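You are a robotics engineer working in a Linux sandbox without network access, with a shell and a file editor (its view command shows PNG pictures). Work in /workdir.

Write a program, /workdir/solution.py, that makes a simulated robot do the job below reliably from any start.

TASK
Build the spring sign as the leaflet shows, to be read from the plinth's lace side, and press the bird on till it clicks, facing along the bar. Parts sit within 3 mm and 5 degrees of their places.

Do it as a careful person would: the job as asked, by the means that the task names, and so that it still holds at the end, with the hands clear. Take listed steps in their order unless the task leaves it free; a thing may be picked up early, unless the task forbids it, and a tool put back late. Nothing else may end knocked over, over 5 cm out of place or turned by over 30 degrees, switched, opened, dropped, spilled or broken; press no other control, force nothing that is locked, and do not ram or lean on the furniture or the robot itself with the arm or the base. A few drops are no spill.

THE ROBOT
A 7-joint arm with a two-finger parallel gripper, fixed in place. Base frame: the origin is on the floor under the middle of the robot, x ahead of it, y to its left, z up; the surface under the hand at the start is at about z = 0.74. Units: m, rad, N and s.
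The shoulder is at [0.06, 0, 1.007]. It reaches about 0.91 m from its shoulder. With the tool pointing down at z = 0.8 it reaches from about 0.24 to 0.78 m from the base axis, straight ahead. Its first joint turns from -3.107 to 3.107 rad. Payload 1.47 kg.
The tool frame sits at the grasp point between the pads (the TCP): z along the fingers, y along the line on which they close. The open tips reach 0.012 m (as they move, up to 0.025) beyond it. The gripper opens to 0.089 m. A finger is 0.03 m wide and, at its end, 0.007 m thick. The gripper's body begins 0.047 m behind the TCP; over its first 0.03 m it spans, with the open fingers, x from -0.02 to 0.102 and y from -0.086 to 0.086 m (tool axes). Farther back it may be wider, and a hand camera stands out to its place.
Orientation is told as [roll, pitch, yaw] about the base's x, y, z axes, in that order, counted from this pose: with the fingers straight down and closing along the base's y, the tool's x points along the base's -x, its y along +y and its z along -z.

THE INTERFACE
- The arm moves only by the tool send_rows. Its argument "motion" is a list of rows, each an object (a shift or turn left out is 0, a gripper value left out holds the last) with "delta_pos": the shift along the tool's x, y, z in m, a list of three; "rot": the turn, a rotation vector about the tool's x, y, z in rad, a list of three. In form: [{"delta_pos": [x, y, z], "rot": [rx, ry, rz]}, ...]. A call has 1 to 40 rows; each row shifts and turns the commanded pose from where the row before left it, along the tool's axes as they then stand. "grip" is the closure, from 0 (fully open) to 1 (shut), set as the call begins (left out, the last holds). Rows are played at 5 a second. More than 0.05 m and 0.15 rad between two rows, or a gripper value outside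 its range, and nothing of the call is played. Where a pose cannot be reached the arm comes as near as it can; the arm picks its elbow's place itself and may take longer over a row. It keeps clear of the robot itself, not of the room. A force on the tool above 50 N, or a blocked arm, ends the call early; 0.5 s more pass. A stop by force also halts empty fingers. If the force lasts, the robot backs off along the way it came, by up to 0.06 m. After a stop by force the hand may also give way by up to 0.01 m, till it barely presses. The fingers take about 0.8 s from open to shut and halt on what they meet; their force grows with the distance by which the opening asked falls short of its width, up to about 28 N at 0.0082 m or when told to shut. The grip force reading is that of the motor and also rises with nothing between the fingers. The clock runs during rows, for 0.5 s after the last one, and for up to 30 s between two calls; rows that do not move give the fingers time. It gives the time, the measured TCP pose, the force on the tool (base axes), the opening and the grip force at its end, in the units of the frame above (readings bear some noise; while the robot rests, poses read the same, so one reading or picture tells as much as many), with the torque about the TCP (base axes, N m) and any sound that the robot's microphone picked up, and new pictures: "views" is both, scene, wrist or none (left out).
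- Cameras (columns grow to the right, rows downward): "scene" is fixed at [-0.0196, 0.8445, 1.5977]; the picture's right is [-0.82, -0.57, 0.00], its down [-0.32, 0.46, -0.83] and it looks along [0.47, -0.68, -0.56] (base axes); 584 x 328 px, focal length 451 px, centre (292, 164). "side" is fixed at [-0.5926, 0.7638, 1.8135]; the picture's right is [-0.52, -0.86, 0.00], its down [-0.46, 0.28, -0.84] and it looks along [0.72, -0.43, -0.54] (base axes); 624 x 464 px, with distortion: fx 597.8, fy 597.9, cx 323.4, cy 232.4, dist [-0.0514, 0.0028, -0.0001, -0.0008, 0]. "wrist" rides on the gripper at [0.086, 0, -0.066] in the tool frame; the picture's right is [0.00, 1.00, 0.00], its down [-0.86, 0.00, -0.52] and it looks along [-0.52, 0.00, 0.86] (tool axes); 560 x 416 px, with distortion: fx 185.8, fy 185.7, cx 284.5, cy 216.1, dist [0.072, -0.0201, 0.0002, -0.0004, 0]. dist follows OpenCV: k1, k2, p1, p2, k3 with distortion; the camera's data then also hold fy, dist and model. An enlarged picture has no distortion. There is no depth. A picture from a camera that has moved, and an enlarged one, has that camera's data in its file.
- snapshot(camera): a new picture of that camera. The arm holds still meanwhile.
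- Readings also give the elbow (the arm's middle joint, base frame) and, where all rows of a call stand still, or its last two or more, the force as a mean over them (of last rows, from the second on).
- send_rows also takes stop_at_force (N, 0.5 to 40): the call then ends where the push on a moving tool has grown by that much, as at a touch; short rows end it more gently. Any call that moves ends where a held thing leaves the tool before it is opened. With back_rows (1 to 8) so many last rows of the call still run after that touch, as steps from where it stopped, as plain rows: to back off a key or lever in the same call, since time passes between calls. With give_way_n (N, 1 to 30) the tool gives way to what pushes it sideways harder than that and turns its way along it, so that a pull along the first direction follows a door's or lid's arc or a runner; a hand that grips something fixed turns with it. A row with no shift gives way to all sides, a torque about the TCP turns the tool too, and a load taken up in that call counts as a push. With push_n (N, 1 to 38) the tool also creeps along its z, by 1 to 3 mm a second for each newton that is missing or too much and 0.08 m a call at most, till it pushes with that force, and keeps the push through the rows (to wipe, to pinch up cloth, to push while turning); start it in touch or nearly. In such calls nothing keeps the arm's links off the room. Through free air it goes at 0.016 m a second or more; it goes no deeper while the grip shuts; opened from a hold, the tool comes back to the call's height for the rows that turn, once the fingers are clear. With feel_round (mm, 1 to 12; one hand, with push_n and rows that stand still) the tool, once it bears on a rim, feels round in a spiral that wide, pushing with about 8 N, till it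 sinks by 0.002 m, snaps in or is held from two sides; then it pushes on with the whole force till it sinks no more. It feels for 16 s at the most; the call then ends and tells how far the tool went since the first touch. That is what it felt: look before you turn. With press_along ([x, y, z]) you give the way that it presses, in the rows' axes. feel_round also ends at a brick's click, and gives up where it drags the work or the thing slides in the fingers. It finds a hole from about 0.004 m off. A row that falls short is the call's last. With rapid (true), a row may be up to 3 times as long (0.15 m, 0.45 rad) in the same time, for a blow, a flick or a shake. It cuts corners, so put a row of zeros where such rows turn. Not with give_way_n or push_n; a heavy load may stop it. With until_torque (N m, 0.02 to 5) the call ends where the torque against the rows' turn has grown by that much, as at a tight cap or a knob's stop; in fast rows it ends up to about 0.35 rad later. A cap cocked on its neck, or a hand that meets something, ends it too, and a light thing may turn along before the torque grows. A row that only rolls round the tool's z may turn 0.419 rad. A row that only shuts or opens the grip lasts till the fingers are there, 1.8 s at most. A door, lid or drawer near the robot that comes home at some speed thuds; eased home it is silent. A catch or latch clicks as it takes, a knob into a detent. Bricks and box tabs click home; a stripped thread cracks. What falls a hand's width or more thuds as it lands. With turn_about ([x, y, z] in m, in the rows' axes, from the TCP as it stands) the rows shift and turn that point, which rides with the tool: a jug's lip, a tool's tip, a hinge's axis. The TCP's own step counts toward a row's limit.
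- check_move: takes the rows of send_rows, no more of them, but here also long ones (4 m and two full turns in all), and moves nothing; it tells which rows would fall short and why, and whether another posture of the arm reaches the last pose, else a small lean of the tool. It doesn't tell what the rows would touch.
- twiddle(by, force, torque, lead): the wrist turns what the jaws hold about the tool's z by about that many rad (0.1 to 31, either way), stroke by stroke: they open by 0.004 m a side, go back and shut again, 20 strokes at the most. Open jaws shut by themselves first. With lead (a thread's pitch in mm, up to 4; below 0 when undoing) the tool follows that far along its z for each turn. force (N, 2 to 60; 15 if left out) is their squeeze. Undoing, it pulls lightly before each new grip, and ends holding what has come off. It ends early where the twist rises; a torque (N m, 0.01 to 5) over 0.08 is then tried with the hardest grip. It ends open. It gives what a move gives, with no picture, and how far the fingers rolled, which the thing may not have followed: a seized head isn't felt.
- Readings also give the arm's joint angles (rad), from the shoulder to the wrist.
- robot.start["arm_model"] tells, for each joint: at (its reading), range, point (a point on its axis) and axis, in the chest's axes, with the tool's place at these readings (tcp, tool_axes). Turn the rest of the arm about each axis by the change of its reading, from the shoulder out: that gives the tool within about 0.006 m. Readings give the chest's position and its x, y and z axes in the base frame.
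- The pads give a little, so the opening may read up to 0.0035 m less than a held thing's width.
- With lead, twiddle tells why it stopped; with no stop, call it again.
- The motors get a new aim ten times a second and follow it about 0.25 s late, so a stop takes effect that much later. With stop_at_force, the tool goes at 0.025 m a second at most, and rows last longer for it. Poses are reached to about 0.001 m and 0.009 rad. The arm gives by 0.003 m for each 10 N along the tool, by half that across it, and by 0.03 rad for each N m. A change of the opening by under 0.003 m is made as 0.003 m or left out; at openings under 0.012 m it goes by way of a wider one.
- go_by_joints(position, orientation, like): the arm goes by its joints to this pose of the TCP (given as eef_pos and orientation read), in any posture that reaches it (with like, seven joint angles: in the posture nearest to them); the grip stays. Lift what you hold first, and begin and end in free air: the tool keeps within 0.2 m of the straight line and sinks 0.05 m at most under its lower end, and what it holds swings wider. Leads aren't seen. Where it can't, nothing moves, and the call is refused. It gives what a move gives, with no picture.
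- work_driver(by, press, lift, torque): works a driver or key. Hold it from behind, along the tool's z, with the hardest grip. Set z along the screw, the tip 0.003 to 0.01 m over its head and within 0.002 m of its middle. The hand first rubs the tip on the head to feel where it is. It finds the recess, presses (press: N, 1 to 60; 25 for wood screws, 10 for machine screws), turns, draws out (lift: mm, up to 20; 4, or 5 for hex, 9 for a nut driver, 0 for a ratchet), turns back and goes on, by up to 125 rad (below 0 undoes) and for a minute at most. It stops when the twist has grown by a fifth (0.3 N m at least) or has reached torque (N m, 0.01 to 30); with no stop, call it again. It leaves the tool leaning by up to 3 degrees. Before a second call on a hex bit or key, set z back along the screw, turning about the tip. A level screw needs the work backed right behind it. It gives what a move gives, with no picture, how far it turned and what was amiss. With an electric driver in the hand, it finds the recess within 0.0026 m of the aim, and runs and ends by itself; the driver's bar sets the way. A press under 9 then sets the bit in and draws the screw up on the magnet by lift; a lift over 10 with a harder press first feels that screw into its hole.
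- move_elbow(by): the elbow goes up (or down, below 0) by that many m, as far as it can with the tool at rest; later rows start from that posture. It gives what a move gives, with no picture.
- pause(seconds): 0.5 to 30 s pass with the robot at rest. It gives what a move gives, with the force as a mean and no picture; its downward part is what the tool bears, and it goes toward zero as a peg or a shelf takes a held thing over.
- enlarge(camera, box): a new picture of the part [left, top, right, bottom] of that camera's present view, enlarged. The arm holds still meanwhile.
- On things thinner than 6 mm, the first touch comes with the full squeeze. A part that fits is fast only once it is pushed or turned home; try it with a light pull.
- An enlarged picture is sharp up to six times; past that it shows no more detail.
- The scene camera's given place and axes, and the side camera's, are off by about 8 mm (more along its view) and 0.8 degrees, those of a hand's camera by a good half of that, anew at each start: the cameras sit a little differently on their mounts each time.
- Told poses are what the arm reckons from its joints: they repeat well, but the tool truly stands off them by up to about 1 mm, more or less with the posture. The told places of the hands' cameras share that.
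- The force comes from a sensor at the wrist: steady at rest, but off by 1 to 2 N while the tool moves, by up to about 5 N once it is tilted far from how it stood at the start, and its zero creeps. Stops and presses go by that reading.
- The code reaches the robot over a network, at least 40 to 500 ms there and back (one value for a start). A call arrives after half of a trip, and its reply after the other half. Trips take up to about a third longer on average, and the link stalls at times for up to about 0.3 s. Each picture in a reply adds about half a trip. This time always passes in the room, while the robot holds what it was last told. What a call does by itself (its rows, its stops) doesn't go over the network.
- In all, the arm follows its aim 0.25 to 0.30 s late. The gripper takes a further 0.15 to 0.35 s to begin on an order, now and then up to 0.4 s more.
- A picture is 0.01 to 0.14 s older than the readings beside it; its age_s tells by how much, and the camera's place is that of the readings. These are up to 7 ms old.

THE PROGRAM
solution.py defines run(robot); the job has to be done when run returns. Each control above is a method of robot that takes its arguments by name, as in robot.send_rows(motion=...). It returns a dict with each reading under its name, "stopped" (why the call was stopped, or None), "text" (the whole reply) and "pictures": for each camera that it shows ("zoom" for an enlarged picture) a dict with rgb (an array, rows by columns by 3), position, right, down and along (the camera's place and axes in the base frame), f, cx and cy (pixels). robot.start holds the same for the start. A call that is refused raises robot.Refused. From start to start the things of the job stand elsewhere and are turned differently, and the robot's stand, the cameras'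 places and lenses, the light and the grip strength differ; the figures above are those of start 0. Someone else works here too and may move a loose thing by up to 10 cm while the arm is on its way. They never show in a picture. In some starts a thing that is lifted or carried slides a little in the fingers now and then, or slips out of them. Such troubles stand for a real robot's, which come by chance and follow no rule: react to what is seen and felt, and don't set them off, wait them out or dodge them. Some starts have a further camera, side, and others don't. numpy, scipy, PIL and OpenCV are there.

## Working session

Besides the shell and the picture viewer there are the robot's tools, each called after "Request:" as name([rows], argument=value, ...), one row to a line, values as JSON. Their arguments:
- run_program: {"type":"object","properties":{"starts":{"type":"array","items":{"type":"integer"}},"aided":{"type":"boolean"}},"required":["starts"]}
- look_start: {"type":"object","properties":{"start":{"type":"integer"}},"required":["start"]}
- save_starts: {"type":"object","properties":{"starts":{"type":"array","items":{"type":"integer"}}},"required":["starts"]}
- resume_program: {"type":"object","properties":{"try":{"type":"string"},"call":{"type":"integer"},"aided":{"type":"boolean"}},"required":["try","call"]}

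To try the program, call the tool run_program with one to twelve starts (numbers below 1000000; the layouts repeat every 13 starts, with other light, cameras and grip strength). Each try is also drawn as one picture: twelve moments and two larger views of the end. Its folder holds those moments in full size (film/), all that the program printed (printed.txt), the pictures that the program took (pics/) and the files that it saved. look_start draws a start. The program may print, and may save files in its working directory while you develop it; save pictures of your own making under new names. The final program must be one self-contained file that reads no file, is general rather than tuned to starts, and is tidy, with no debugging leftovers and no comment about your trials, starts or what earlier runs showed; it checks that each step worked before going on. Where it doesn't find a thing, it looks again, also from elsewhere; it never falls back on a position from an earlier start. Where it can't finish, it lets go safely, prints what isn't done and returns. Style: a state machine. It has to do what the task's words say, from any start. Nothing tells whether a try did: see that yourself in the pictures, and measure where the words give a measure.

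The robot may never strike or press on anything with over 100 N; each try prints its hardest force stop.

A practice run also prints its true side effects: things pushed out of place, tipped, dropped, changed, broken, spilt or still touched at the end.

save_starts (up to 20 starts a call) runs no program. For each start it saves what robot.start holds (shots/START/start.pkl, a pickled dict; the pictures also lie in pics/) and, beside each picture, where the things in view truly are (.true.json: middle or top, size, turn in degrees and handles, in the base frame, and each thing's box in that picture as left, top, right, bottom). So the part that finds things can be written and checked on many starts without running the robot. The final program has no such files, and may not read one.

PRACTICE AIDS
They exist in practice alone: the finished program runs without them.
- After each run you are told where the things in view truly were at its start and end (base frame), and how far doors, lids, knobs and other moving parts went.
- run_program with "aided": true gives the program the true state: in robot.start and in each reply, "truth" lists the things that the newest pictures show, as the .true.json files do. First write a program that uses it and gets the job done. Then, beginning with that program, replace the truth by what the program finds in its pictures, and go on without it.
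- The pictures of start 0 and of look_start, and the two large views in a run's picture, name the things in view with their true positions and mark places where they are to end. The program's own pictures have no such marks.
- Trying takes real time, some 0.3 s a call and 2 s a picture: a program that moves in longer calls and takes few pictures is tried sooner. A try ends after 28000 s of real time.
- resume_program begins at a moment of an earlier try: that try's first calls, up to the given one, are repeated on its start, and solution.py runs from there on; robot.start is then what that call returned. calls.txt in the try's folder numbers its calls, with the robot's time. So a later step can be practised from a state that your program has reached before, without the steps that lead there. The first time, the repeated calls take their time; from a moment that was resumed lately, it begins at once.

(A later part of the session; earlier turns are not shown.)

```bash
cd /workdir && cat dev/e_find.py dev/f_arm.py
```

```text
# ---------------------------------------------------------------- finding things

class Thing:
    """Something on the table: its shape, the ways it can rest, and where it was last seen."""

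    def __init__(self, name, shape, colours, rests=(np.eye(4),), likenesses=(np.eye(4),), heart=None):
        self.name, self.shape, self.rests = name, shape, rests
        self.likenesses = likenesses    # turns that leave it looking the same
        self.painted = {c: [p for p in shape.prisms if p.colour == c] for c in colours}
        painted = [p.box[:3, 3] for prisms in self.painted.values() for p in prisms]
        self.heart = np.mean(painted or [shape.middle], 0) if heart is None else np.array(heart)
        self.pose, self.fitted = None, False

    @property
    def body(self):
        return self.shape, self.pose

    def resting(self, rest, yaw, spot, level):
        """Its pose at rest on the level, with its heart over the spot."""
        pose = turned(z=yaw) @ rest
        lowest = apply(pose, self.shape.corners)[:, 2].min()
        return shifted(pose, np.r_[spot[:2] - apply(pose, self.heart)[:2], level - lowest])


class Window(View):
    """A small square out of a view, round a point, with the pixels of some colours marked."""

    SIZE = 110

    def __init__(self, view, point, radius, colours, others):
        middle = view.project(point)
        stretch = np.sqrt(1 + ((middle - view.centre) ** 2).sum() / view.f ** 2)
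        scale = self.SIZE / 2 * view.pixel_size(point) / (radius * stretch)
        corner = self.SIZE / 2 - scale * middle
        cx, cy = corner + scale * view.centre + 0.5
        blank = np.zeros((self.SIZE, self.SIZE, 3), np.uint8)
        super().__init__({"rgb": blank, "f": view.f * scale, "cx": cx, "cy": cy}, view.tool, view.opening, view.camera)

        def cut(mask):
            return cv2.warpAffine(np.float32(mask), np.c_[scale * np.eye(2), corner], (self.SIZE, self.SIZE)) > 0.5

        self.usable = cut(view.clear_of_hand)
        self.masks = {colour: cut(view.mask(colour)) for colour in colours}
        self.untaken = self.usable & ~self.covered(others)
        self.trust = np.where(self.untaken, 1.0, 0.4) * self.usable
        self.ring = np.ones((2 * int(np.clip(7 * MM / self.pixel_size(point), 2, 7)) + 1,) * 2, np.uint8)


def likeness(thing, pose, windows):
    """How well the thing's outline at that pose matches the coloured pixels, from 0 to 1."""
    hit = miss = 0.0
    for window in windows:
        for colour, prisms in thing.painted.items():
            inside, mask = window.outline(prisms, pose), window.mask(colour)
            around = cv2.dilate(inside, window.ring) > inside
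            hit += window.trust[(inside > 0) & mask].sum()
            miss += window.trust[(inside > 0) & ~mask].sum() + np.count_nonzero(around & mask & window.untaken)
    return hit / (hit + miss + 30)


def centred(thing, pose, windows):
    """The pose, shifted so that its outline's centre falls on that of the coloured pixels."""
    prisms, shifts = sum(thing.painted.values(), []), []
    for window in windows:
        inside = window.outline(prisms, pose)
        near = cv2.dilate(inside, window.ring, iterations=3) > 0
        mask = np.any([window.mask(colour) for colour in thing.painted], 0)
        a, b = (cv2.moments(np.uint8(m & window.untaken), True) for m in (inside > 0, mask & near))
        if min(a["m00"], b["m00"]) > 20:
            ends = window.on_level([(m["m10"] / m["m00"], m["m01"] / m["m00"]) for m in (a, b)],
                                   apply(pose, thing.heart)[2])
            shifts.append(ends[1] - ends[0])
    return shifted(pose, np.median(shifts, 0)) if shifts else pose


def climb(thing, pose, windows, steps, moves):
    """Shift and turn the pose, in ever smaller steps, for as long as its likeness grows."""
    best = likeness(thing, pose, windows)
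    for step in steps:
        for _ in range(12):
            before = best
            for move in moves:
                for sign in (1, -1):
                    pivot = frame(apply(pose, thing.heart))
                    trial = pivot @ nudge(sign * step * move) @ inv(pivot) @ pose
                    score = likeness(thing, trial, windows)
                    if score > best:
                        best, pose = score, trial
                        break
            if best == before:
                break
    return best, pose


class Table:
    """The table top: its level, and its outline as the largest grey patch of each view."""

    def __init__(self, views, level):
        self.level, points = level, []
        for view in views:
            grey = (view.hsv[1] < 0.2) & ~view.mask("white") & view.clear_of_hand
            grey = cv2.morphologyEx(np.uint8(grey), cv2.MORPH_OPEN, np.ones((7, 7)))
            patches = cv2.findContours(grey, cv2.RETR_EXTERNAL, cv2.CHAIN_APPROX_SIMPLE)[0]
            points.append(view.on_level(max(patches, key=cv2.contourArea)[:, 0], level)[:, :2])
        self.outline = cv2.convexHull(np.float32(np.vstack(points) / MM))

    def margin(self, point):
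        """How far inside the edge the point lies."""
        return cv2.pointPolygonTest(self.outline, (point[0] / MM, point[1] / MM), True) * MM


def seeds(thing, rest, views, others, table):
    """The likeliest points for the thing's heart, from the blobs of its colours."""
    height = apply(thing.resting(rest, 0, np.zeros(2), table.level), thing.heart)[2]
    least = 0.25 * min(np.prod(np.sort(2 * p.half)[:2]) for p in sum(thing.painted.values(), []))
    masks = [np.uint8(np.any([v.mask(c) for c in thing.painted], 0) & ~v.covered(others)) for v in views]
    points = []
    for view, mask in zip(views, masks):
        _, _, stats, centres = cv2.connectedComponentsWithStats(cv2.morphologyEx(mask, cv2.MORPH_CLOSE, np.ones((3, 3))))
        for area, point in zip(stats[1:, 4], view.on_level(centres[1:], height)):
            sized = least < area * view.pixel_size(point) ** 2 < 8 * thing.shape.radius ** 2
            if sized and table.margin(point) > -20 * MM:
                points.append(point)

    def backing(point):
        total = 0.0
        for view, mask in zip(views, masks):
            (u, v), r = view.project(point), 0.3 * thing.shape.radius / view.pixel_size(point)
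            patch = mask[max(int(v - r), 0):max(int(v + r) + 1, 0), max(int(u - r), 0):max(int(u + r) + 1, 0)]
            total += np.sqrt(patch.sum()) / (2 * r + 1) if view.within(np.array([u, v])) else 0.3
        return total

    chosen = []
    for point in sorted(points, key=backing, reverse=True):
        if all(np.linalg.norm(point - other) > 0.4 * thing.shape.radius for other in chosen):
            chosen.append(point)
    return chosen[:4]


def windows_at(thing, point, views, others):
    return [Window(view, point, 1.25 * thing.shape.radius + 12 * MM, thing.painted, others)
            for view in views if view.within(view.project(point), -0.6 * thing.shape.radius / view.pixel_size(point))]


def search(thing, views, others, table, rests=None):
    """The poses at rest that explain the pictures, as (score, pose), the best first."""
    found = []
    for rest in thing.rests if rests is None else rests:
        spread = np.linalg.norm(apply(rest, thing.shape.corners - thing.heart)[:, :2], axis=1).max()
        count = max(24, int(2 * np.pi * spread / (18 * MM)))
        for seed in seeds(thing, rest, views, others, table):
            windows = windows_at(thing, seed, views, others)
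            poses = [centred(thing, thing.resting(rest, 2 * np.pi * k / count, seed, table.level), windows)
                     for k in range(count)]
            scores = np.array([likeness(thing, pose, windows) for pose in poses])
            peaks = np.flatnonzero((scores >= np.roll(scores, 1)) & (scores >= np.roll(scores, -1)))
            found += [(scores[k], poses[k], spread, windows) for k in peaks
                      if table.margin(apply(poses[k], thing.shape.middle)) > -20 * MM]
    ranked = []
    for _, pose, spread, windows in sorted(found, key=lambda entry: -entry[0])[:6]:
        moves = np.eye(6)[[0, 1, 5]] * [[1], [1], [1 / spread]]
        step = max(0.7 * MM, spread / 80)
        _, pose = climb(thing, pose, windows, step * np.array([4, 2, 1]), moves)
        pose, support = fit(thing.shape, pose, views, ON_TABLE, step / MM * np.array([4, 3, 2, 1.2]), others)
        ranked.append((likeness(thing, pose, windows) * support, pose))
    return sorted(ranked, key=lambda entry: -entry[0])


def slips(thing, pose, pad, view, sides):
    """The likeliest poses of a held thing that has slid down and swung, and gone aside by one of the sides."""
    swings = np.arange(-5, 6) * 3 * MM / max(thing.shape.radius, 40 * MM)
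    poses = [pad @ nudge(np.array([side * MM, 0, -drop * MM, 0, swing, 0])) @ inv(pad) @ pose
             for drop in range(-6, 22, 3) for side in sides for swing in swings]
    windows = windows_at(thing, apply(pose, thing.heart), [view], [])
    return sorted(poses, key=lambda pose: -likeness(thing, pose, windows))[:8]


def fit_held(thing, held, views):
    """A held thing's pose, and its support.  The further it has moved in the fingers, the clearer that must show."""
    tool, pose = views[0].tool, views[0].tool @ held
    up = unit(tool[2, :3] * (1, 0, 1))
    pad = tool @ frame((tip_of(views[0].opening) - 15 * MM) * UP, np.c_[np.cross(Y_AXIS, up), Y_AXIS, up])

    def better(best, margin, guesses, doubt):
        trial = fit_from(thing.shape, guesses, views, doubt, reaches=(1.5, 1.2, 0.8, 0.6), pivot=pad)
        return trial if trial[1] > best[1] + margin else best

    best = better(better((pose, 0.0), 0, [pose], SLID), 0, [pose], HANGING)
    if best[1] < 0.92:
        best = better(best, 0.04, [shifted(pose, -drop * MM * pad[:3, 2]) for drop in (2, -2, *range(4, 19, 2))], HANGING)
    if best[1] < 0.8:
        best = better(best, 0.08, slips(thing, pose, pad, views[0], [0]), HANGING)
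    if best[1] < 0.65:
        best = better(best, 0.08, slips(thing, pose, pad, views[0], range(-8, 9, 4)), SHOVED)
    return best


def same_pose(thing, a, b, distance, angle):
    for turn in thing.likenesses:
        gap = apart(a @ frame(thing.heart), b @ turn @ frame(thing.heart))
        if gap[0] < distance and gap[1] < angle:
            return True
    return False


def find_plinth(views, level):
    """The plinth's top, by matching its pattern of slots to each view laid flat."""
    cell, origin = 3 * MM, np.array([0.15, -0.7])
    grid = np.stack(np.meshgrid(np.arange(300), np.arange(467)), -1) * cell + origin
    points = np.c_[grid.reshape(-1, 2), np.full(grid.size // 2, level + PLINTH_TOP)]
    pattern = np.full((141, 141), 0.35, np.float32)
    for k, loop in enumerate(PLINTH.prisms[0].loops):
        cv2.fillPoly(pattern, [np.int32((loop / cell + 70) * 8)], float(k == 0), shift=3)
    pattern, best = cv2.GaussianBlur(pattern[56:85, 8:133], (0, 0), 0.8), (0.0, None, None)
    for view in views:
        U = view.project(points).reshape(grid.shape)
        flat = view.sample(np.log(view.rgb.mean(2) + 10), U)
        flat[~view.within(U)] = np.median(flat)
        for yaw in range(-180, 0, 2):
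            spin = cv2.getRotationMatrix2D((150, 233), yaw, 1) + [[0, 0, 100], [0, 0, 17]]
            spun = cv2.warpAffine(flat, spin, (500, 500), borderValue=float(np.median(flat[::9, ::9])))
            _, score, _, corner = cv2.minMaxLoc(cv2.matchTemplate(spun, pattern, cv2.TM_CCOEFF_NORMED))
            if score > best[0]:
                x, y = cv2.invertAffineTransform(spin) @ (corner[0] + 62, corner[1] + 14, 1) * cell + origin
                best = score, flat_frame(x, y, level, yaw * DEG), view
    return best


def lace_share(pose, views):
    """How much of the plinth's face at -y is lace, in the views that face it; None if none does."""
    X = apply(pose, np.array([(x, -33, z) for x in range(-165, 166, 3) for z in range(6, 28, 3)]) * MM)
    shares = []
    for view in views:
        U = view.project(X)
        if unit(apply(inv(pose), view.pose[:3, 3]))[1] < -0.3 and view.within(U).mean() > 0.7:
            hue, saturation, _ = view.sample(view.hsv.transpose(1, 2, 0), U[view.within(U)])[:, 0].T
            shares.append(np.mean((hue > 160) & (hue < 205) & (saturation > 0.15)))
    return max(shares, default=None)


# ---------------------------------------------------------------- the arm

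FINGERS_DOWN = np.diag([-1.0, 1.0, -1.0])
SHOULDER = np.array([0.06, 0.0, 1.007])
WRIST_REACH = 0.642
WRIST_HALF = np.array([0.09, 0.05, 0.055])


def tool_axes(heading, tilt=0.0):
    """The tool's axes with the camera toward the heading and the fingers tilted that way."""
    return rot((0, 0, heading + np.pi)) @ FINGERS_DOWN @ rot((0, tilt, 0))


def lean_and_heading(tool):
    """The level turn that leans the tool from straight down, and its heading without that lean."""
    z = tool[:3, 2]
    lean = unit(np.cross(-UP, z)) * np.arccos(np.clip(-z[2], -1, 1))
    return lean, yaw_of(rot(-lean) @ tool[:3, :3])


def bearing_of(point):
    return np.arctan2(point[..., 1] - SHOULDER[1], point[..., 0] - SHOULDER[0])


def wrist_links(tools):
    """For each tool pose, about where the wrist's link lies (a frame) and how far its joint is from the shoulder."""
    z = tools[:, :3, 2]
    root = tools[:, :3, 3] - 0.247 * z
    inward = 0.85 * unit((SHOULDER - root) * (1, 1, 0)) - 0.5 * UP
    side = unit(inward - (inward * z).sum(1, keepdims=True) * z)
    links = np.tile(np.eye(4), (len(tools), 1, 1))
    links[:, :3] = np.stack([side, np.cross(z, side), z, root + 0.038 * side], -1)
    return links, np.linalg.norm(root + 0.076 * side - SHOULDER, axis=1)


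class Kinematics:
    """The arm's joints, from the model that the robot gives."""

    def __init__(self, start):
        model, axes, origin = start["arm_model"], np.array(start["chest axes"]).T, start["chest position"]
        self.zero, self.range = np.array(model["at"]), np.array(model["range"])
        self.points, self.axes = np.array(model["point"]) @ axes.T + origin, unit(np.array(model["axis"]) @ axes.T)
        self.tool = frame(axes @ model["tcp"] + origin,
                          Rotation.from_matrix(axes @ np.array(model["tool_axes"]).T).as_matrix())

    def forward(self, joints):
        T, points, axes = np.eye(4), [], []
        for point, axis, angle in zip(self.points, self.axes, joints - self.zero):
            points.append(apply(T, point))
            axes.append(T[:3, :3] @ axis)
            R = rot(axis * angle)
            T = T @ frame(point - R @ point, R)
        return T @ self.tool, np.array(points), np.array(axes)

    def elbow(self, joints):
        return self.forward(joints)[1][3]

    def solve(self, tool, joints):
        """Joint angles near the given ones that reach the pose, or None."""
        joints = np.array(joints, float)
        low, high = self.range[:, 0] + 0.04, self.range[:, 1] - 0.04
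        for _ in range(60):
            T, points, axes = self.forward(joints)
            error = np.r_[tool[:3, 3] - T[:3, 3], 0.3 * rotvec(tool[:3, :3] @ T[:3, :3].T)]
            if np.linalg.norm(error) < 0.3 * MM:
                return joints
            J = np.r_[np.cross(axes, T[:3, 3] - points).T, 0.3 * axes.T]
            ease = np.where((joints < low + 0.01) | (joints > high - 0.01), 0.01, [1, 1, 0.3, 1, 1, 1, 1])
            step = ease * (J.T @ np.linalg.solve(J * ease @ J.T + 1e-4 * np.eye(6), error))
            joints = np.clip(joints + step * min(1, 0.3 / np.abs(step).max()), low, high)
        return None

    def posture(self, tool):
        """Joint angles for the pose with the elbow up, or None."""
        bearing = bearing_of(tool[:3, 3])
        roll = wrap(bearing - lean_and_heading(tool)[1])
        return self.solve(tool, [bearing, 0.3, 0, 1.5, 0, 1.2, np.clip(roll, -2.9, 2.9)])

    def strain(self, tool):
        """How near the pose brings shoulder or wrist to flipping over, from 0 up; infinite if out of reach."""
        joints = self.posture(tool)
        return np.inf if joints is None else max(0.1 - joints[1], 0) + max(0.4 - joints[5], 0)

    def can_follow(self, poses, joints):
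        for pose in poses:
            before, joints = joints, self.solve(pose, joints)
            if joints is None or np.abs(joints - before).max() > 0.7:
                return False
        return True


class Trouble(Exception):
    """A step didn't go as it should."""


class Arm:
    """The robot's calls, in terms of tool poses in the base frame."""

    def __init__(self, robot):
        self.robot, self.kinematics, self.clicks = robot, Kinematics(robot.start), 0
        self.take(robot.start)
        self.camera = Camera(robot.start["pictures"]["wrist"], self.tool)

    def take(self, reply):
        axes = Rotation.from_euler("xyz", reply["orientation"]).as_matrix() @ FINGERS_DOWN
        self.tool, self.joints = frame(reply["eef_pos"], axes), np.array(reply["joint angles"])
        self.opening = reply["grip_width"]
        self.force, self.torque = np.array(reply["wrist_force"]), np.array(reply["wrist_torque"])
        self.stopped, self.told = reply.get("stopped") or "", reply.get("text", "")
        heard = [line for line in self.told.splitlines() if line.startswith("heard")]
        self.clicks += any(sound in line for line in heard for sound in ("snap", "click"))

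    def send(self, rows, **options):
        """Play the rows.  Any stop is trouble, but for a touch that was asked for."""
        self.take(self.robot.send_rows(motion=rows, **options))
        if "left the tool" in self.stopped or self.stopped and not {"stop_at_force", "push_n"} & set(options):
            raise Trouble(self.stopped.split(";")[0])

    def follow(self, poses, **options):
        """Pass through the poses, a row for each, till a touch ends the move."""
        steps = [inv(a) @ b for a, b in zip([self.tool, *poses], poses)]
        rows = [{"delta_pos": step[:3, 3].tolist(), "rot": rotvec(step[:3, :3]).tolist()} for step in steps]
        for first in range(0, len(rows), 40):
            self.send(rows[first:first + 40], **options)
            if self.stopped:
                break

    def glide(self, goal, pace=20 * MM, **options):
        """Go straight to the pose, by that much a row at most."""
        distance, angle = apart(self.tool, goal)
        count = int(max(distance / pace, angle / 0.1)) + 1
        self.follow([blend(self.tool, goal, (k + 1) / count) for k in range(count)], **options)

    def touch(self, goal, force, pace=4 * MM):
        """Go straight toward the pose.  True if the tool met something on the way."""
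        self.glide(goal, pace, stop_at_force=force)
        return bool(self.stopped)

    def settle(self, goal, points=np.zeros((1, 3)), tolerance=0.5 * MM):
        """Correct the pose till those points of the tool are where the goal has them."""
        for attempt in range(6):
            miss = np.linalg.norm((apply(self.tool, points) - apply(goal, points)) * (1, 1, 0.3), axis=1).max()
            if miss < tolerance * (1 + 0.1 * attempt) and apart(self.tool, goal)[1] < 0.012:
                break
            self.glide(goal if attempt < 2 else blend(self.tool, goal, 0.6), 10 * MM)

    def open_to(self, opening):
        self.send([{}], grip=float(np.clip(1 - opening / FULL_OPENING, 0, 1)))

    def wait(self, seconds=0.5):
        self.take(self.robot.pause(seconds=seconds))

    def twist(self):
        """How far the joints are from the usual posture for this pose, and that posture."""
        usual = self.kinematics.posture(self.tool)
        return (0.0, None) if usual is None else (np.abs(usual - self.joints)[:6].max(), usual)

    def elbow_up(self):
        """Bring the elbow back over the arm if it has swung out."""
        twist, usual = self.twist()
        if twist and np.linalg.norm(self.kinematics.elbow(usual) - self.kinematics.elbow(self.joints)) > 0.07:
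            self.take(self.robot.move_elbow(by=0.3))

    def unwind(self):
        """In free air, bring all joints back to the usual posture."""
        self.elbow_up()
        twist, usual = self.twist()
        if twist > 0.4:
            angles = Rotation.from_matrix(self.tool[:3, :3] @ FINGERS_DOWN).as_euler("xyz")
            with suppress(self.robot.Refused):
                self.take(self.robot.go_by_joints(position=self.tool[:3, 3].tolist(), orientation=angles.tolist(),
                                                  like=usual.tolist()))
            self.wait()

    def press(self, force, rows=5, **options):
        """Push straight down with that force."""
        self.send([{}] * rows, push_n=force, press_along=(-self.tool[2, :3]).tolist(), **options)

    def bear_down(self, upright, depth):
        """Aim that much deeper, and take back the sideways drift from the upright pose that a load brings."""
        self.glide(raised(upright, self.tool[2, 3] - depth - upright[2, 3]))

    def ease_off(self, upright, idle):
        """Draw back till the tool bears about the idle force again."""
        for _ in range(25):
            if self.force[2] - idle[2] < 2.5:
                break
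            self.bear_down(upright, -2.5 * MM)

    def look(self, points=None):
        """A picture from where the hand is: the whole view, or enlarged round the points."""
        size = self.camera.size
        corner, span = np.zeros(2), size
        if points is not None:
            U = np.clip(self.camera.pixels(self.tool, points), 0, size)
            span = size * np.clip(((np.ptp(U, axis=0) + 12) / size).max(), 1 / 5, 1)
            corner = np.clip((U.min(0) + U.max(0) - span) / 2, 0, size - span)
        reply = self.robot.enlarge(camera="wrist", box=[int(v) for v in (*corner, *(corner + span))])
        return View(reply["pictures"]["zoom"], self.tool, self.opening, self.camera)
```

```bash
cd /workdir && cat dev/g_plan.py
```

```text
# ---------------------------------------------------------------- keeping clear

FAR_APART = 40 * MM


def box_gaps(boxes, halves, bodies):
    """For each row of boxes (frames, and half sizes), its least gap to the things (shape and pose)."""
    gaps = np.full(len(boxes), FAR_APART)
    if not len(boxes) or not bodies:
        return gaps
    others = np.concatenate([pose @ shape.boxes for shape, pose in bodies])
    sizes = np.concatenate([shape.halves for shape, _ in bodies])
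    offsets = np.einsum("knmi,mij->knmj", boxes[:, :, None, :3, 3] - others[:, :3, 3], others[:, :3, :3], optimize=True)
    rough = np.linalg.norm(np.maximum(np.abs(offsets) - sizes, 0), axis=3) - np.linalg.norm(halves, axis=1)[:, None]
    k, n, m = np.nonzero(rough < FAR_APART)
    own = boxes[k, n, :3, :3].transpose(0, 2, 1) @ others[m, :3, :3]
    fixed = np.broadcast_to(np.eye(3), own.shape)
    crossed = np.cross(own[:, :, None], fixed[:, None]).reshape(-1, 9, 3)
    lines = unit(np.concatenate([own, fixed, crossed + 1e-6], 1))
    between = (np.abs(lines @ offsets[k, n, m, :, None]) - np.abs(lines) @ sizes[m, :, None]
               - np.abs(lines @ own.transpose(0, 2, 1)) @ halves[n, :, None])
    np.minimum.at(gaps, k, between.max(axis=(1, 2), initial=-1))
    return gaps


def lowest_points(boxes, halves):
    return (boxes[..., 2, 3] - (np.abs(boxes[..., 2, :3]) * halves).sum(-1)).min(-1)


def hand_boxes(tools, opening, load=None):
    """The boxes of the hand, the wrist and the load (its shape, and its pose in the tool) at each tool pose."""
    hand, tools = hand_shape(opening), np.asarray(tools)
    boxes, halves = [tools[:, None] @ hand.boxes, wrist_links(tools)[0][:, None]], [hand.halves, [WRIST_HALF]]
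    if load:
        boxes.append(tools[:, None] @ load[1] @ load[0].boxes)
        halves.append(load[0].halves)
    return np.concatenate(boxes, 1), np.concatenate(halves)


def within_reach(tool):
    """The pose, drawn in toward the shoulder as far as the arm needs."""
    while wrist_links(tool[None])[1][0] > WRIST_REACH - 5 * MM:
        tool = shifted(tool, 5 * MM * unit((SHOULDER - tool[:3, 3]) * (1, 1, 0.3)))
    return tool


def swept(start, goal, spin):
    """Row poses from start to goal, with the heading turning by spin."""
    (lean, heading), (last_lean, _) = lean_and_heading(start), lean_and_heading(goal)
    count = int(max(apart(start, goal)[0] / (30 * MM), (abs(spin) + np.linalg.norm(last_lean - lean)) / 0.12)) + 1
    return [frame(start[:3, 3] + s * (goal[:3, 3] - start[:3, 3]),
                  rot(lean + s * (last_lean - lean)) @ tool_axes(heading + s * spin))
            for s in np.arange(1, count + 1) / count]


def routes(arm, goal, bodies, floor, load=None):
    """For each way of turning, row poses up, across and down to the goal, as low as clears things and floor."""
    start = arm.tool
    turn = wrap(lean_and_heading(goal)[1] - lean_and_heading(start)[1])
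    roll = arm.joints[6] + bearing_of(goal[:3, 3]) - bearing_of(start[:3, 3])
    spins = sorted(turn + 2 * np.pi * np.array([-1, 0, 1]), key=lambda s: max(abs(roll - s), 3.0) + 0.01 * abs(s))
    for spin in spins[:2]:
        for height in np.arange(min(start[2, 3], goal[2, 3]), max(start[2, 3], 1.2), 25 * MM):
            a, b = (within_reach(raised(T, height - T[2, 3])) if height > T[2, 3] else T for T in (start, goal))
            boxes, halves = hand_boxes([a] + swept(a, b, spin), arm.opening, load)
            if lowest_points(boxes, halves).min() > floor and box_gaps(boxes, halves, bodies).min() > 18 * MM:
                yield swept(start, a, 0) * (a is not start) + swept(a, b, spin) + swept(b, goal, 0) * (b is not goal)
                break


def viewpoint(arm, point, direction, distance, bodies, floor, hiders):
    """A tool pose whose camera sees the point from about that direction, or None."""
    ways = np.array([UP] + [rot((0, 0, a * DEG)) @ rot((0, b * DEG, 0)) @ UP
                            for a in range(0, 360, 20) for b in (15, 30, 45)])
    ways = ways[[not any(shape.hides(apply(inv(pose), [point]), apply(inv(pose), point + distance * way))[0]
                         for shape, pose in hiders) for way in ways]]
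    outward, heading, mount = bearing_of(point), lean_and_heading(arm.tool)[1], arm.camera.mount
    options = []
    for turn in np.arange(-120, 121, 30) * DEG:
        for tilt in (0, 0.3, 0.6):
            R = tool_axes(outward + turn, tilt)
            for way in ways:
                x, y, z = -way @ R @ mount[:3, :3]
                if abs(x) < 0.6 * z and -0.7 * z < y < 0.1 * z:
                    place = point + distance * way - R @ mount[:3, 3]
                    cost = (3 * np.linalg.norm(way - direction) + 0.1 * abs(turn) + 0.3 * abs(x)
                            + 0.15 * abs(wrap(outward + turn - heading)) + 20 * max(abs(place[1]) - 0.45, 0))
                    options.append((cost, frame(place, R)))
    costs, tools = np.array([cost for cost, _ in options]), np.array([tool for _, tool in options]).reshape(-1, 4, 4)
    boxes, halves = hand_boxes(tools, arm.opening)
    free = np.flatnonzero((wrist_links(tools)[1] < WRIST_REACH - 10 * MM) & (lowest_points(boxes, halves) > floor))
    best, least = None, np.inf
    for k in sorted(free[box_gaps(boxes[free], halves, bodies) > 25 * MM], key=costs.item):
        if costs[k] < least and (cost := costs[k] + 3 * arm.kinematics.strain(tools[k])) < least:
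            best, least = tools[k], cost
    return best


# ---------------------------------------------------------------- grasps

HALF_TURNS = [np.eye(4), turned(z=np.pi)]


class Grasp:
    """Where the tool sits in a part's frame, the part's width there, and how poor a hold that is.

    final is the added cost of fitting the part with this grasp, None if it only serves for moving it.
    A slanted grasp comes in askew, and the pads tip the part as they close.
    """

    def __init__(self, tool, width, opening, cost, final):
        self.tool, self.width, self.opening, self.cost, self.final = tool, width, opening, cost, final
        self.entry = tool

    def slanted(self, angle):
        pivot = frame((tip_of(self.width) - 8 * MM) * UP)
        other = Grasp(self.tool, self.width, self.opening + 6 * MM, self.cost + 8 * abs(angle), self.final)
        other.entry = self.tool @ pivot @ turned(x=angle) @ inv(pivot)
        return other


def pinches(closing, width, bearing, angles, floors=(), least=0.4, final=None, cost=0.0, gap=9, down=-UP):
    """Grasps that close along an axis of the part, with the fingers leaning from down by each of the angles.

    The pads cover as much of the bearing points as they can (that share at least) and stay off the
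    floors, given as (normal, offset).  final gives the cost of fitting from the angle and the camera's side.
    """
    across, grasps = np.abs(np.cross(closing, down)), []
    shifts = np.array([(a, b) for a in np.arange(-24, 25) for b in np.arange(-20, 30, 0.5)])
    for angle in angles:
        z = np.sin(angle * DEG) * across + np.cos(angle * DEG) * down
        x = np.cross(closing, z)
        tips = bearing.mean(0) + shifts @ [x, z]
        for normal, offset in floors:
            tips = tips[tips @ normal - 16 * abs(x @ normal) - (width / 2 + 7) * abs(closing @ normal) >= offset]
        sideways, back = np.abs((tips @ x)[:, None] - bearing @ x), (tips @ z)[:, None] - bearing @ z
        cover = np.clip(np.minimum(16 - sideways, np.minimum(back, 41 - back)) / 4, 0, 1).mean(1)
        if len(tips) and cover.max() >= least:
            tip = tips[np.argmax(cover - 1e-4 * (back.mean(1) + sideways.mean(1)))]
            for side in (1, -1):
                tool = frame(tip * MM - tip_of(width * MM) * z, np.c_[side * x, side * closing, z])
                grasps.append(Grasp(tool, width * MM, (width + 2 * gap) * MM, cost + 0.5 * (1 - cover.max()),
                                    final and final(angle, np.sign(side * x @ across))))
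    return grasps


def patch(axis, u0, u1, z0, z1):
    """Points (mm) of a rectangle in the plane of that axis and z."""
    return np.array([u * axis + z * UP for u in np.linspace(u0, u1, 7) for z in np.linspace(z0, z1, 7)])


def floor_of(shape, rest, margin=2.2):
    """The table as a floor in the frame of a part that rests that way."""
    return rest[2, :3], (shape.corners @ rest[2, :3]).min() / MM + margin


class Part(Thing):
    """A thing to be fitted: its place on the plinth, how deep it sinks there, and how it can be held."""

    def __init__(self, name, shape, colours, rests, place, sink, grasps, likenesses=(np.eye(4),), details=()):
        super().__init__(name, shape, colours, rests, likenesses)
        self.place, self.sink, self.grasps = place, sink, grasps
        self.details = details    # small features that need a picture of their own


def letter_part(name, slot):
    shape, tulip = LETTERS[name], name == "tulip"
    rests = [np.eye(4), turned(x=93.6 * DEG), turned(x=-93.6 * DEG), turned(y=90 * DEG), turned(y=-90 * DEG)]
    standing, back, face, right, left = (floor_of(shape, rest) for rest in rests)
    figure, base = patch(X_AXIS, -12, 12, 43, 76), patch(Y_AXIS, -9, 9, 1, 19)
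    leans = range(-50, 51, 5)

    def final(angle, side):
        return 0.03 * abs(angle) if side > 0 and abs(angle) <= 15 else None

    high = pinches(Y_AXIS, 12, patch(X_AXIS, -10, 10, 68, 80), leans, cost=0.4, gap=10)
    high += pinches(X_AXIS, 28 if tulip else 42, patch(Y_AXIS, -4, 4, *((72, 80) if tulip else (61, 71))), leans, cost=0.5)
    grasps = pinches(Y_AXIS, 12, figure, leans, final=final, gap=10) + high
    grasps += [grasp.slanted(sign * 10 * DEG) for grasp in high for sign in (1, -1)]
    grasps += pinches(X_AXIS, 44, base, leans, [standing], 0.2, cost=0.3)
    for sign, side, flat in ((1, right, face), (-1, left, back)):
        grasps += pinches(Y_AXIS, 12, figure, sign * np.arange(30, 121, 10), [side], cost=0.1)
        grasps += pinches(X_AXIS, 44, base, sign * np.arange(25, 71, 5), [standing, flat], 0.08, cost=0.3)
        grasps += pinches(X_AXIS, 44, base, sign * np.arange(50, 131, 10), [flat], 0.2, cost=0.3)
    place = frame((SLOT_X[slot], 0, PLINTH_TOP - SLOT_DEPTH))
    return Part(name, shape, [p.colour for p in shape.prisms[:-1]], rests, place, SLOT_DEPTH, grasps,
                HALF_TURNS if tulip else HALF_TURNS[:1])


def post_part(name, hole):
    rests = [np.eye(4), turned(y=90 * DEG)]
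    top, lying = patch(X_AXIS, 0, 0, 92, 119), [floor_of(POST, rests[1], 1.7)]
    grasps = pinches(Y_AXIS, 12, top, range(-45, 46, 5), final=lambda angle, side: 0.01 * abs(angle))
    grasps += pinches(Y_AXIS, 12, top, range(30, 71, 5), lying, 0.08, lambda angle, side: 0.01 * angle, 0.3)
    grasps += pinches(Y_AXIS, 12, patch(X_AXIS, 0, 0, 50, 70), range(50, 131, 10), lying, 0.08)
    ends = [np.eye(4), frame(POST_LENGTH * UP) @ turned(x=np.pi)]
    likenesses = [end @ turned(z=a * DEG) for end in ends for a in range(0, 360, 15)]
    place = frame((HOLE_X[hole], 0, PLINTH_TOP - HOLE_DEPTH))
    return Part(name, POST, ["white"], rests, place, HOLE_DEPTH, grasps, likenesses, [POST_TOP])


def bar_part():
    grasps = []
    for cost, low in ((0.0, 10), (0.15, 18), (0.4, 25), (1.0, 30)):
        grasps += pinches(Y_AXIS, 22, patch(X_AXIS, -10, 10, low, 35), (-15, 0, 15), cost=cost, gap=6,
                          final=lambda angle, side: 0.03 * abs(angle))
    grasps += [grasp.slanted(angle * DEG) for grasp in grasps for angle in (-14, -7, 7, 14)]
    place = frame((0, 0, PLINTH_TOP - HOLE_DEPTH + POST_LENGTH - BAR_HOLE_DEPTH))
    return Part("bar", BAR, ["white"], [np.eye(4)], place, BAR_HOLE_DEPTH, grasps, HALF_TURNS, [PEG])


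def bird_part(bar):
    rests = [np.eye(4), turned(x=99 * DEG), turned(x=-99 * DEG)]
    beak_and_tail = np.array([(0, -2, 36), (0, 2, 36), (0, -4, 39.5), (0, 4, 39.5)])
    head_and_foot = np.array([(x, y, 22.25) for x in (6, 10, 14) for y in (-3, 0, 3)])
    grasps = pinches(Y_AXIS, 12, patch(X_AXIS, -10, 12, 17, 36), range(-40, 41, 10), [(UP, 14)], gap=10,
                     final=lambda angle, side: (0.0 if side > 0 else 0.2) if angle == 0 else None)
    for sign, rest in ((-1, rests[1]), (1, rests[2])):
        floor = [floor_of(BIRD, rest, 1.7)]
        grasps += pinches(X_AXIS, 55, beak_and_tail, sign * np.arange(25, 141, 5), floor, 0.2, cost=0.3, gap=7)
        grasps += pinches(rest[1, :3].round(6) * sign, 44.5, head_and_foot, range(-45, 46, 5), floor, 0.2,
                          cost=0.8, gap=8, down=-rest[2, :3])
    return Part("bird", BIRD, ["orange"], rests, raised(bar.place, BAR_HEIGHT), PEG_HEIGHT, grasps)


# ---------------------------------------------------------------- choosing the next move of a part

REGRASP_COST = 3.0
LIFT = 50 * MM


def tool_costs(tools, grasp_width, opening, bodies, level):
    """How awkward each tool pose is for taking or leaving a part from above; infinite where it can't be."""
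    z = tools[:, :3, 2]
    tilt = np.arccos(np.clip(-z[:, 2], -1, 1))
    outward = unit((tools[:, :3, 3] - SHOULDER) * (1, 1, 0))
    inward = np.maximum(-(z * outward).sum(1), 0)
    stretch = np.maximum(wrist_links(tools)[1], wrist_links(tools + frame(LIFT * UP) - np.eye(4))[1])
    costs = (0.4 * tilt ** 2 + 2 * inward + 15 * np.maximum(stretch - 0.615, 0) + 10 * np.maximum(0.3 - stretch, 0)
             + 0.3 * ((tools[:, :3, 0] * outward).sum(1) < -0.95))
    usable = np.flatnonzero((tilt < 68 * DEG) & (inward < 0.45) & (stretch < WRIST_REACH) & (stretch > 0.24))
    usable = usable[lowest_points(*hand_boxes(tools[usable], grasp_width)) > level + 1.2 * MM]
    gaps = np.full(len(tools), -1.0)
    gaps[usable] = FAR_APART
    for height in (0, LIFT / 2, LIFT, 2 * LIFT):
        boxes, halves = hand_boxes(tools[usable] + frame(height * UP) - np.eye(4), opening)
        gaps[usable] = np.minimum(gaps[usable], box_gaps(boxes, halves, bodies))
        usable = usable[gaps[usable] > 1.5 * MM]
    return np.where(gaps > 1.5 * MM, costs + 2.5 * np.maximum(1 - gaps / (12 * MM), 0) ** 2, np.inf)


def grasp_costs(part, poses, bodies, level, wanted=None, taking=False):
    """The cost of each of the part's grasps (columns) at each of the poses (rows)."""
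    costs = np.full((len(poses), len(part.grasps)), np.inf)
    chosen = [k for k in range(len(part.grasps)) if wanted is None or wanted[k]]
    for width, opening in {(part.grasps[k].width, part.grasps[k].opening) for k in chosen}:
        group = [k for k in chosen if part.grasps[k].width == width and part.grasps[k].opening == opening]
        held = np.array([part.grasps[k].entry if taking else part.grasps[k].tool for k in group])
        for first in range(0, len(poses), 12):
            tools = (np.array(poses[first:first + 12])[:, None] @ held).reshape(-1, 4, 4)
            costs[first:first + 12, group] = tool_costs(tools, width, opening, bodies, level).reshape(-1, len(group))
    return costs + [grasp.cost for grasp in part.grasps]


def free_spots(near, bodies, table, count=3):
    """Roomy spots on the table within easy reach, those near the given point first."""
    spots = np.array([(x, y, table.level + 20 * MM) for x in np.arange(0.34, 0.66, 0.02)
                      for y in np.arange(-0.44, 0.45, 0.02)])
    spots = spots[[table.margin(spot) > 90 * MM and 0.36 < np.hypot(*(spot - SHOULDER)[:2]) < 0.64 for spot in spots]]
    room = np.full(len(spots), 0.12)
    for shape, pose in bodies:
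        local = apply(inv(pose), spots)
        room = np.minimum(room, np.linalg.norm(local - np.clip(local, shape.lo, shape.hi), axis=1))
    chosen = []
    for k in np.argsort(0.08 * np.linalg.norm(spots - near, axis=1) - room):
        if room[k] > 45 * MM and all(np.linalg.norm(spots[k] - spot) > 0.12 for spot in chosen):
            chosen.append(spots[k])
    return chosen[:count]


def roomy(part, poses, bodies, table):
    """Those of the poses at which the part is well on the table and clear of the things."""
    gaps = box_gaps(np.array(poses).reshape(-1, 1, 4, 4) @ part.shape.boxes, part.shape.halves, bodies)
    return [pose for pose, gap in zip(poses, gaps) if gap > 15 * MM
            and min(map(table.margin, apply(pose, [part.shape.lo, part.shape.hi]))) > 30 * MM]


def rest_poses(part, rests, bodies, table):
    """Poses in which the part may be set down on the way."""
    choices = product(free_spots(part.pose[:3, 3], bodies, table), rests, np.arange(0, 360, 30) * DEG)
    return roomy(part, [part.resting(rest, yaw, spot, table.level) for spot, rest, yaw in choices], bodies, table)


class Move:
    """Take the part at one pose with a grasp, and leave it at another; final if that is its place."""

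    def __init__(self, grasp, start, end, final):
        self.grasp, self.start, self.end, self.final = grasp, start, end, final


def cheapest_move(part, starts, taking, ends, leaving, places, kinematics):
    """The move of least cost that the arm can reach, or None.  The first few ends are the part's places."""
    checked = set()
    while np.isfinite(total := taking.min(0) + leaving.min(0, initial=np.inf)).any():
        g = total.argmin()
        i, j, grasp = taking[:, g].argmin(), leaving[:, g].argmin(), part.grasps[g]
        if ("taking", i, g) not in checked:
            checked.add(("taking", i, g))
            taking[i, g] += 2 * kinematics.strain(starts[i] @ grasp.entry)
        elif ("leaving", j, g) not in checked:
            checked.add(("leaving", j, g))
            leaving[j, g] += 2 * kinematics.strain(ends[j] @ grasp.tool)
        else:
            note("cost", None, total[g])
            return Move(grasp, starts[i], ends[j], j < places)
    return None


def plan_move(part, place, bodies, table, kinematics, direct=False):
    """The first move of the cheapest way to the place, setting the part down between grasps if need be."""
    starts = [part.pose @ turn for turn in part.likenesses]
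    places = [place @ turn for turn in part.likenesses if turn[2, 2] > 0]
    final = np.array([np.inf if grasp.final is None else grasp.final for grasp in part.grasps])
    taking = grasp_costs(part, starts, bodies, table.level, taking=True)
    ends, leaving = places, grasp_costs(part, places, bodies, table.level, np.isfinite(final)) + final
    if not direct and (taking.min(0) + leaving.min(0)).min() > REGRASP_COST:
        stops = rest_poses(part, part.rests[1:] if part.shape is POST else part.rests, bodies, table)
        onward = leaving.min(0)
        square = np.array([grasp.entry is grasp.tool for grasp in part.grasps])
        at_stops = grasp_costs(part, stops, bodies, table.level, square | np.isfinite(taking.min(0)))
        for _ in range(3):
            by_stop = at_stops + (at_stops + onward)[:, square].min(1, keepdims=True) + REGRASP_COST
            onward = np.minimum(onward, by_stop.min(0, initial=np.inf))
        ends, leaving = places + stops, np.vstack([leaving, by_stop])
    return cheapest_move(part, starts, taking, ends, leaving, len(places), kinematics)


def plan_shift(part, bodies, later, table, kinematics):
    """A short move that keeps the part easy to take once the things stand as they will later; None if needless."""
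    offsets = sorted(product(range(-60, 61, 30), range(-70, 71, 10)), key=lambda xy: np.hypot(*xy))
    stops = roomy(part, [part.pose @ frame((x * MM, y * MM, 0)) for x, y in offsets], bodies, table)
    here, *there = grasp_costs(part, [part.pose, *stops], later, table.level, taking=True).min(1)
    if here < min(there, default=np.inf) + 1.0:
        return None
    taking = grasp_costs(part, [part.pose], bodies, table.level, taking=True)
    leaving = grasp_costs(part, stops, bodies, table.level, np.isfinite(taking[0]))
    leaving += np.array([[cost + 4 * apart(part.pose, stop)[0]] for cost, stop in zip(there, stops)]).reshape(-1, 1)
    return cheapest_move(part, [part.pose], taking, stops, leaving, 0, kinematics)


def plan_leaving(grasp, held, ends, bodies, level, kinematics):
    """The best of the poses to leave a part at, as it really sits in the fingers; or None."""
    tools = np.array(ends).reshape(-1, 4, 4) @ inv(held)
    costs = tool_costs(tools, grasp.width, grasp.opening, bodies, level)
    return next((ends[k] for k in np.argsort(costs)
                 if np.isfinite(costs[k]) and kinematics.posture(tools[k]) is not None), None)
```

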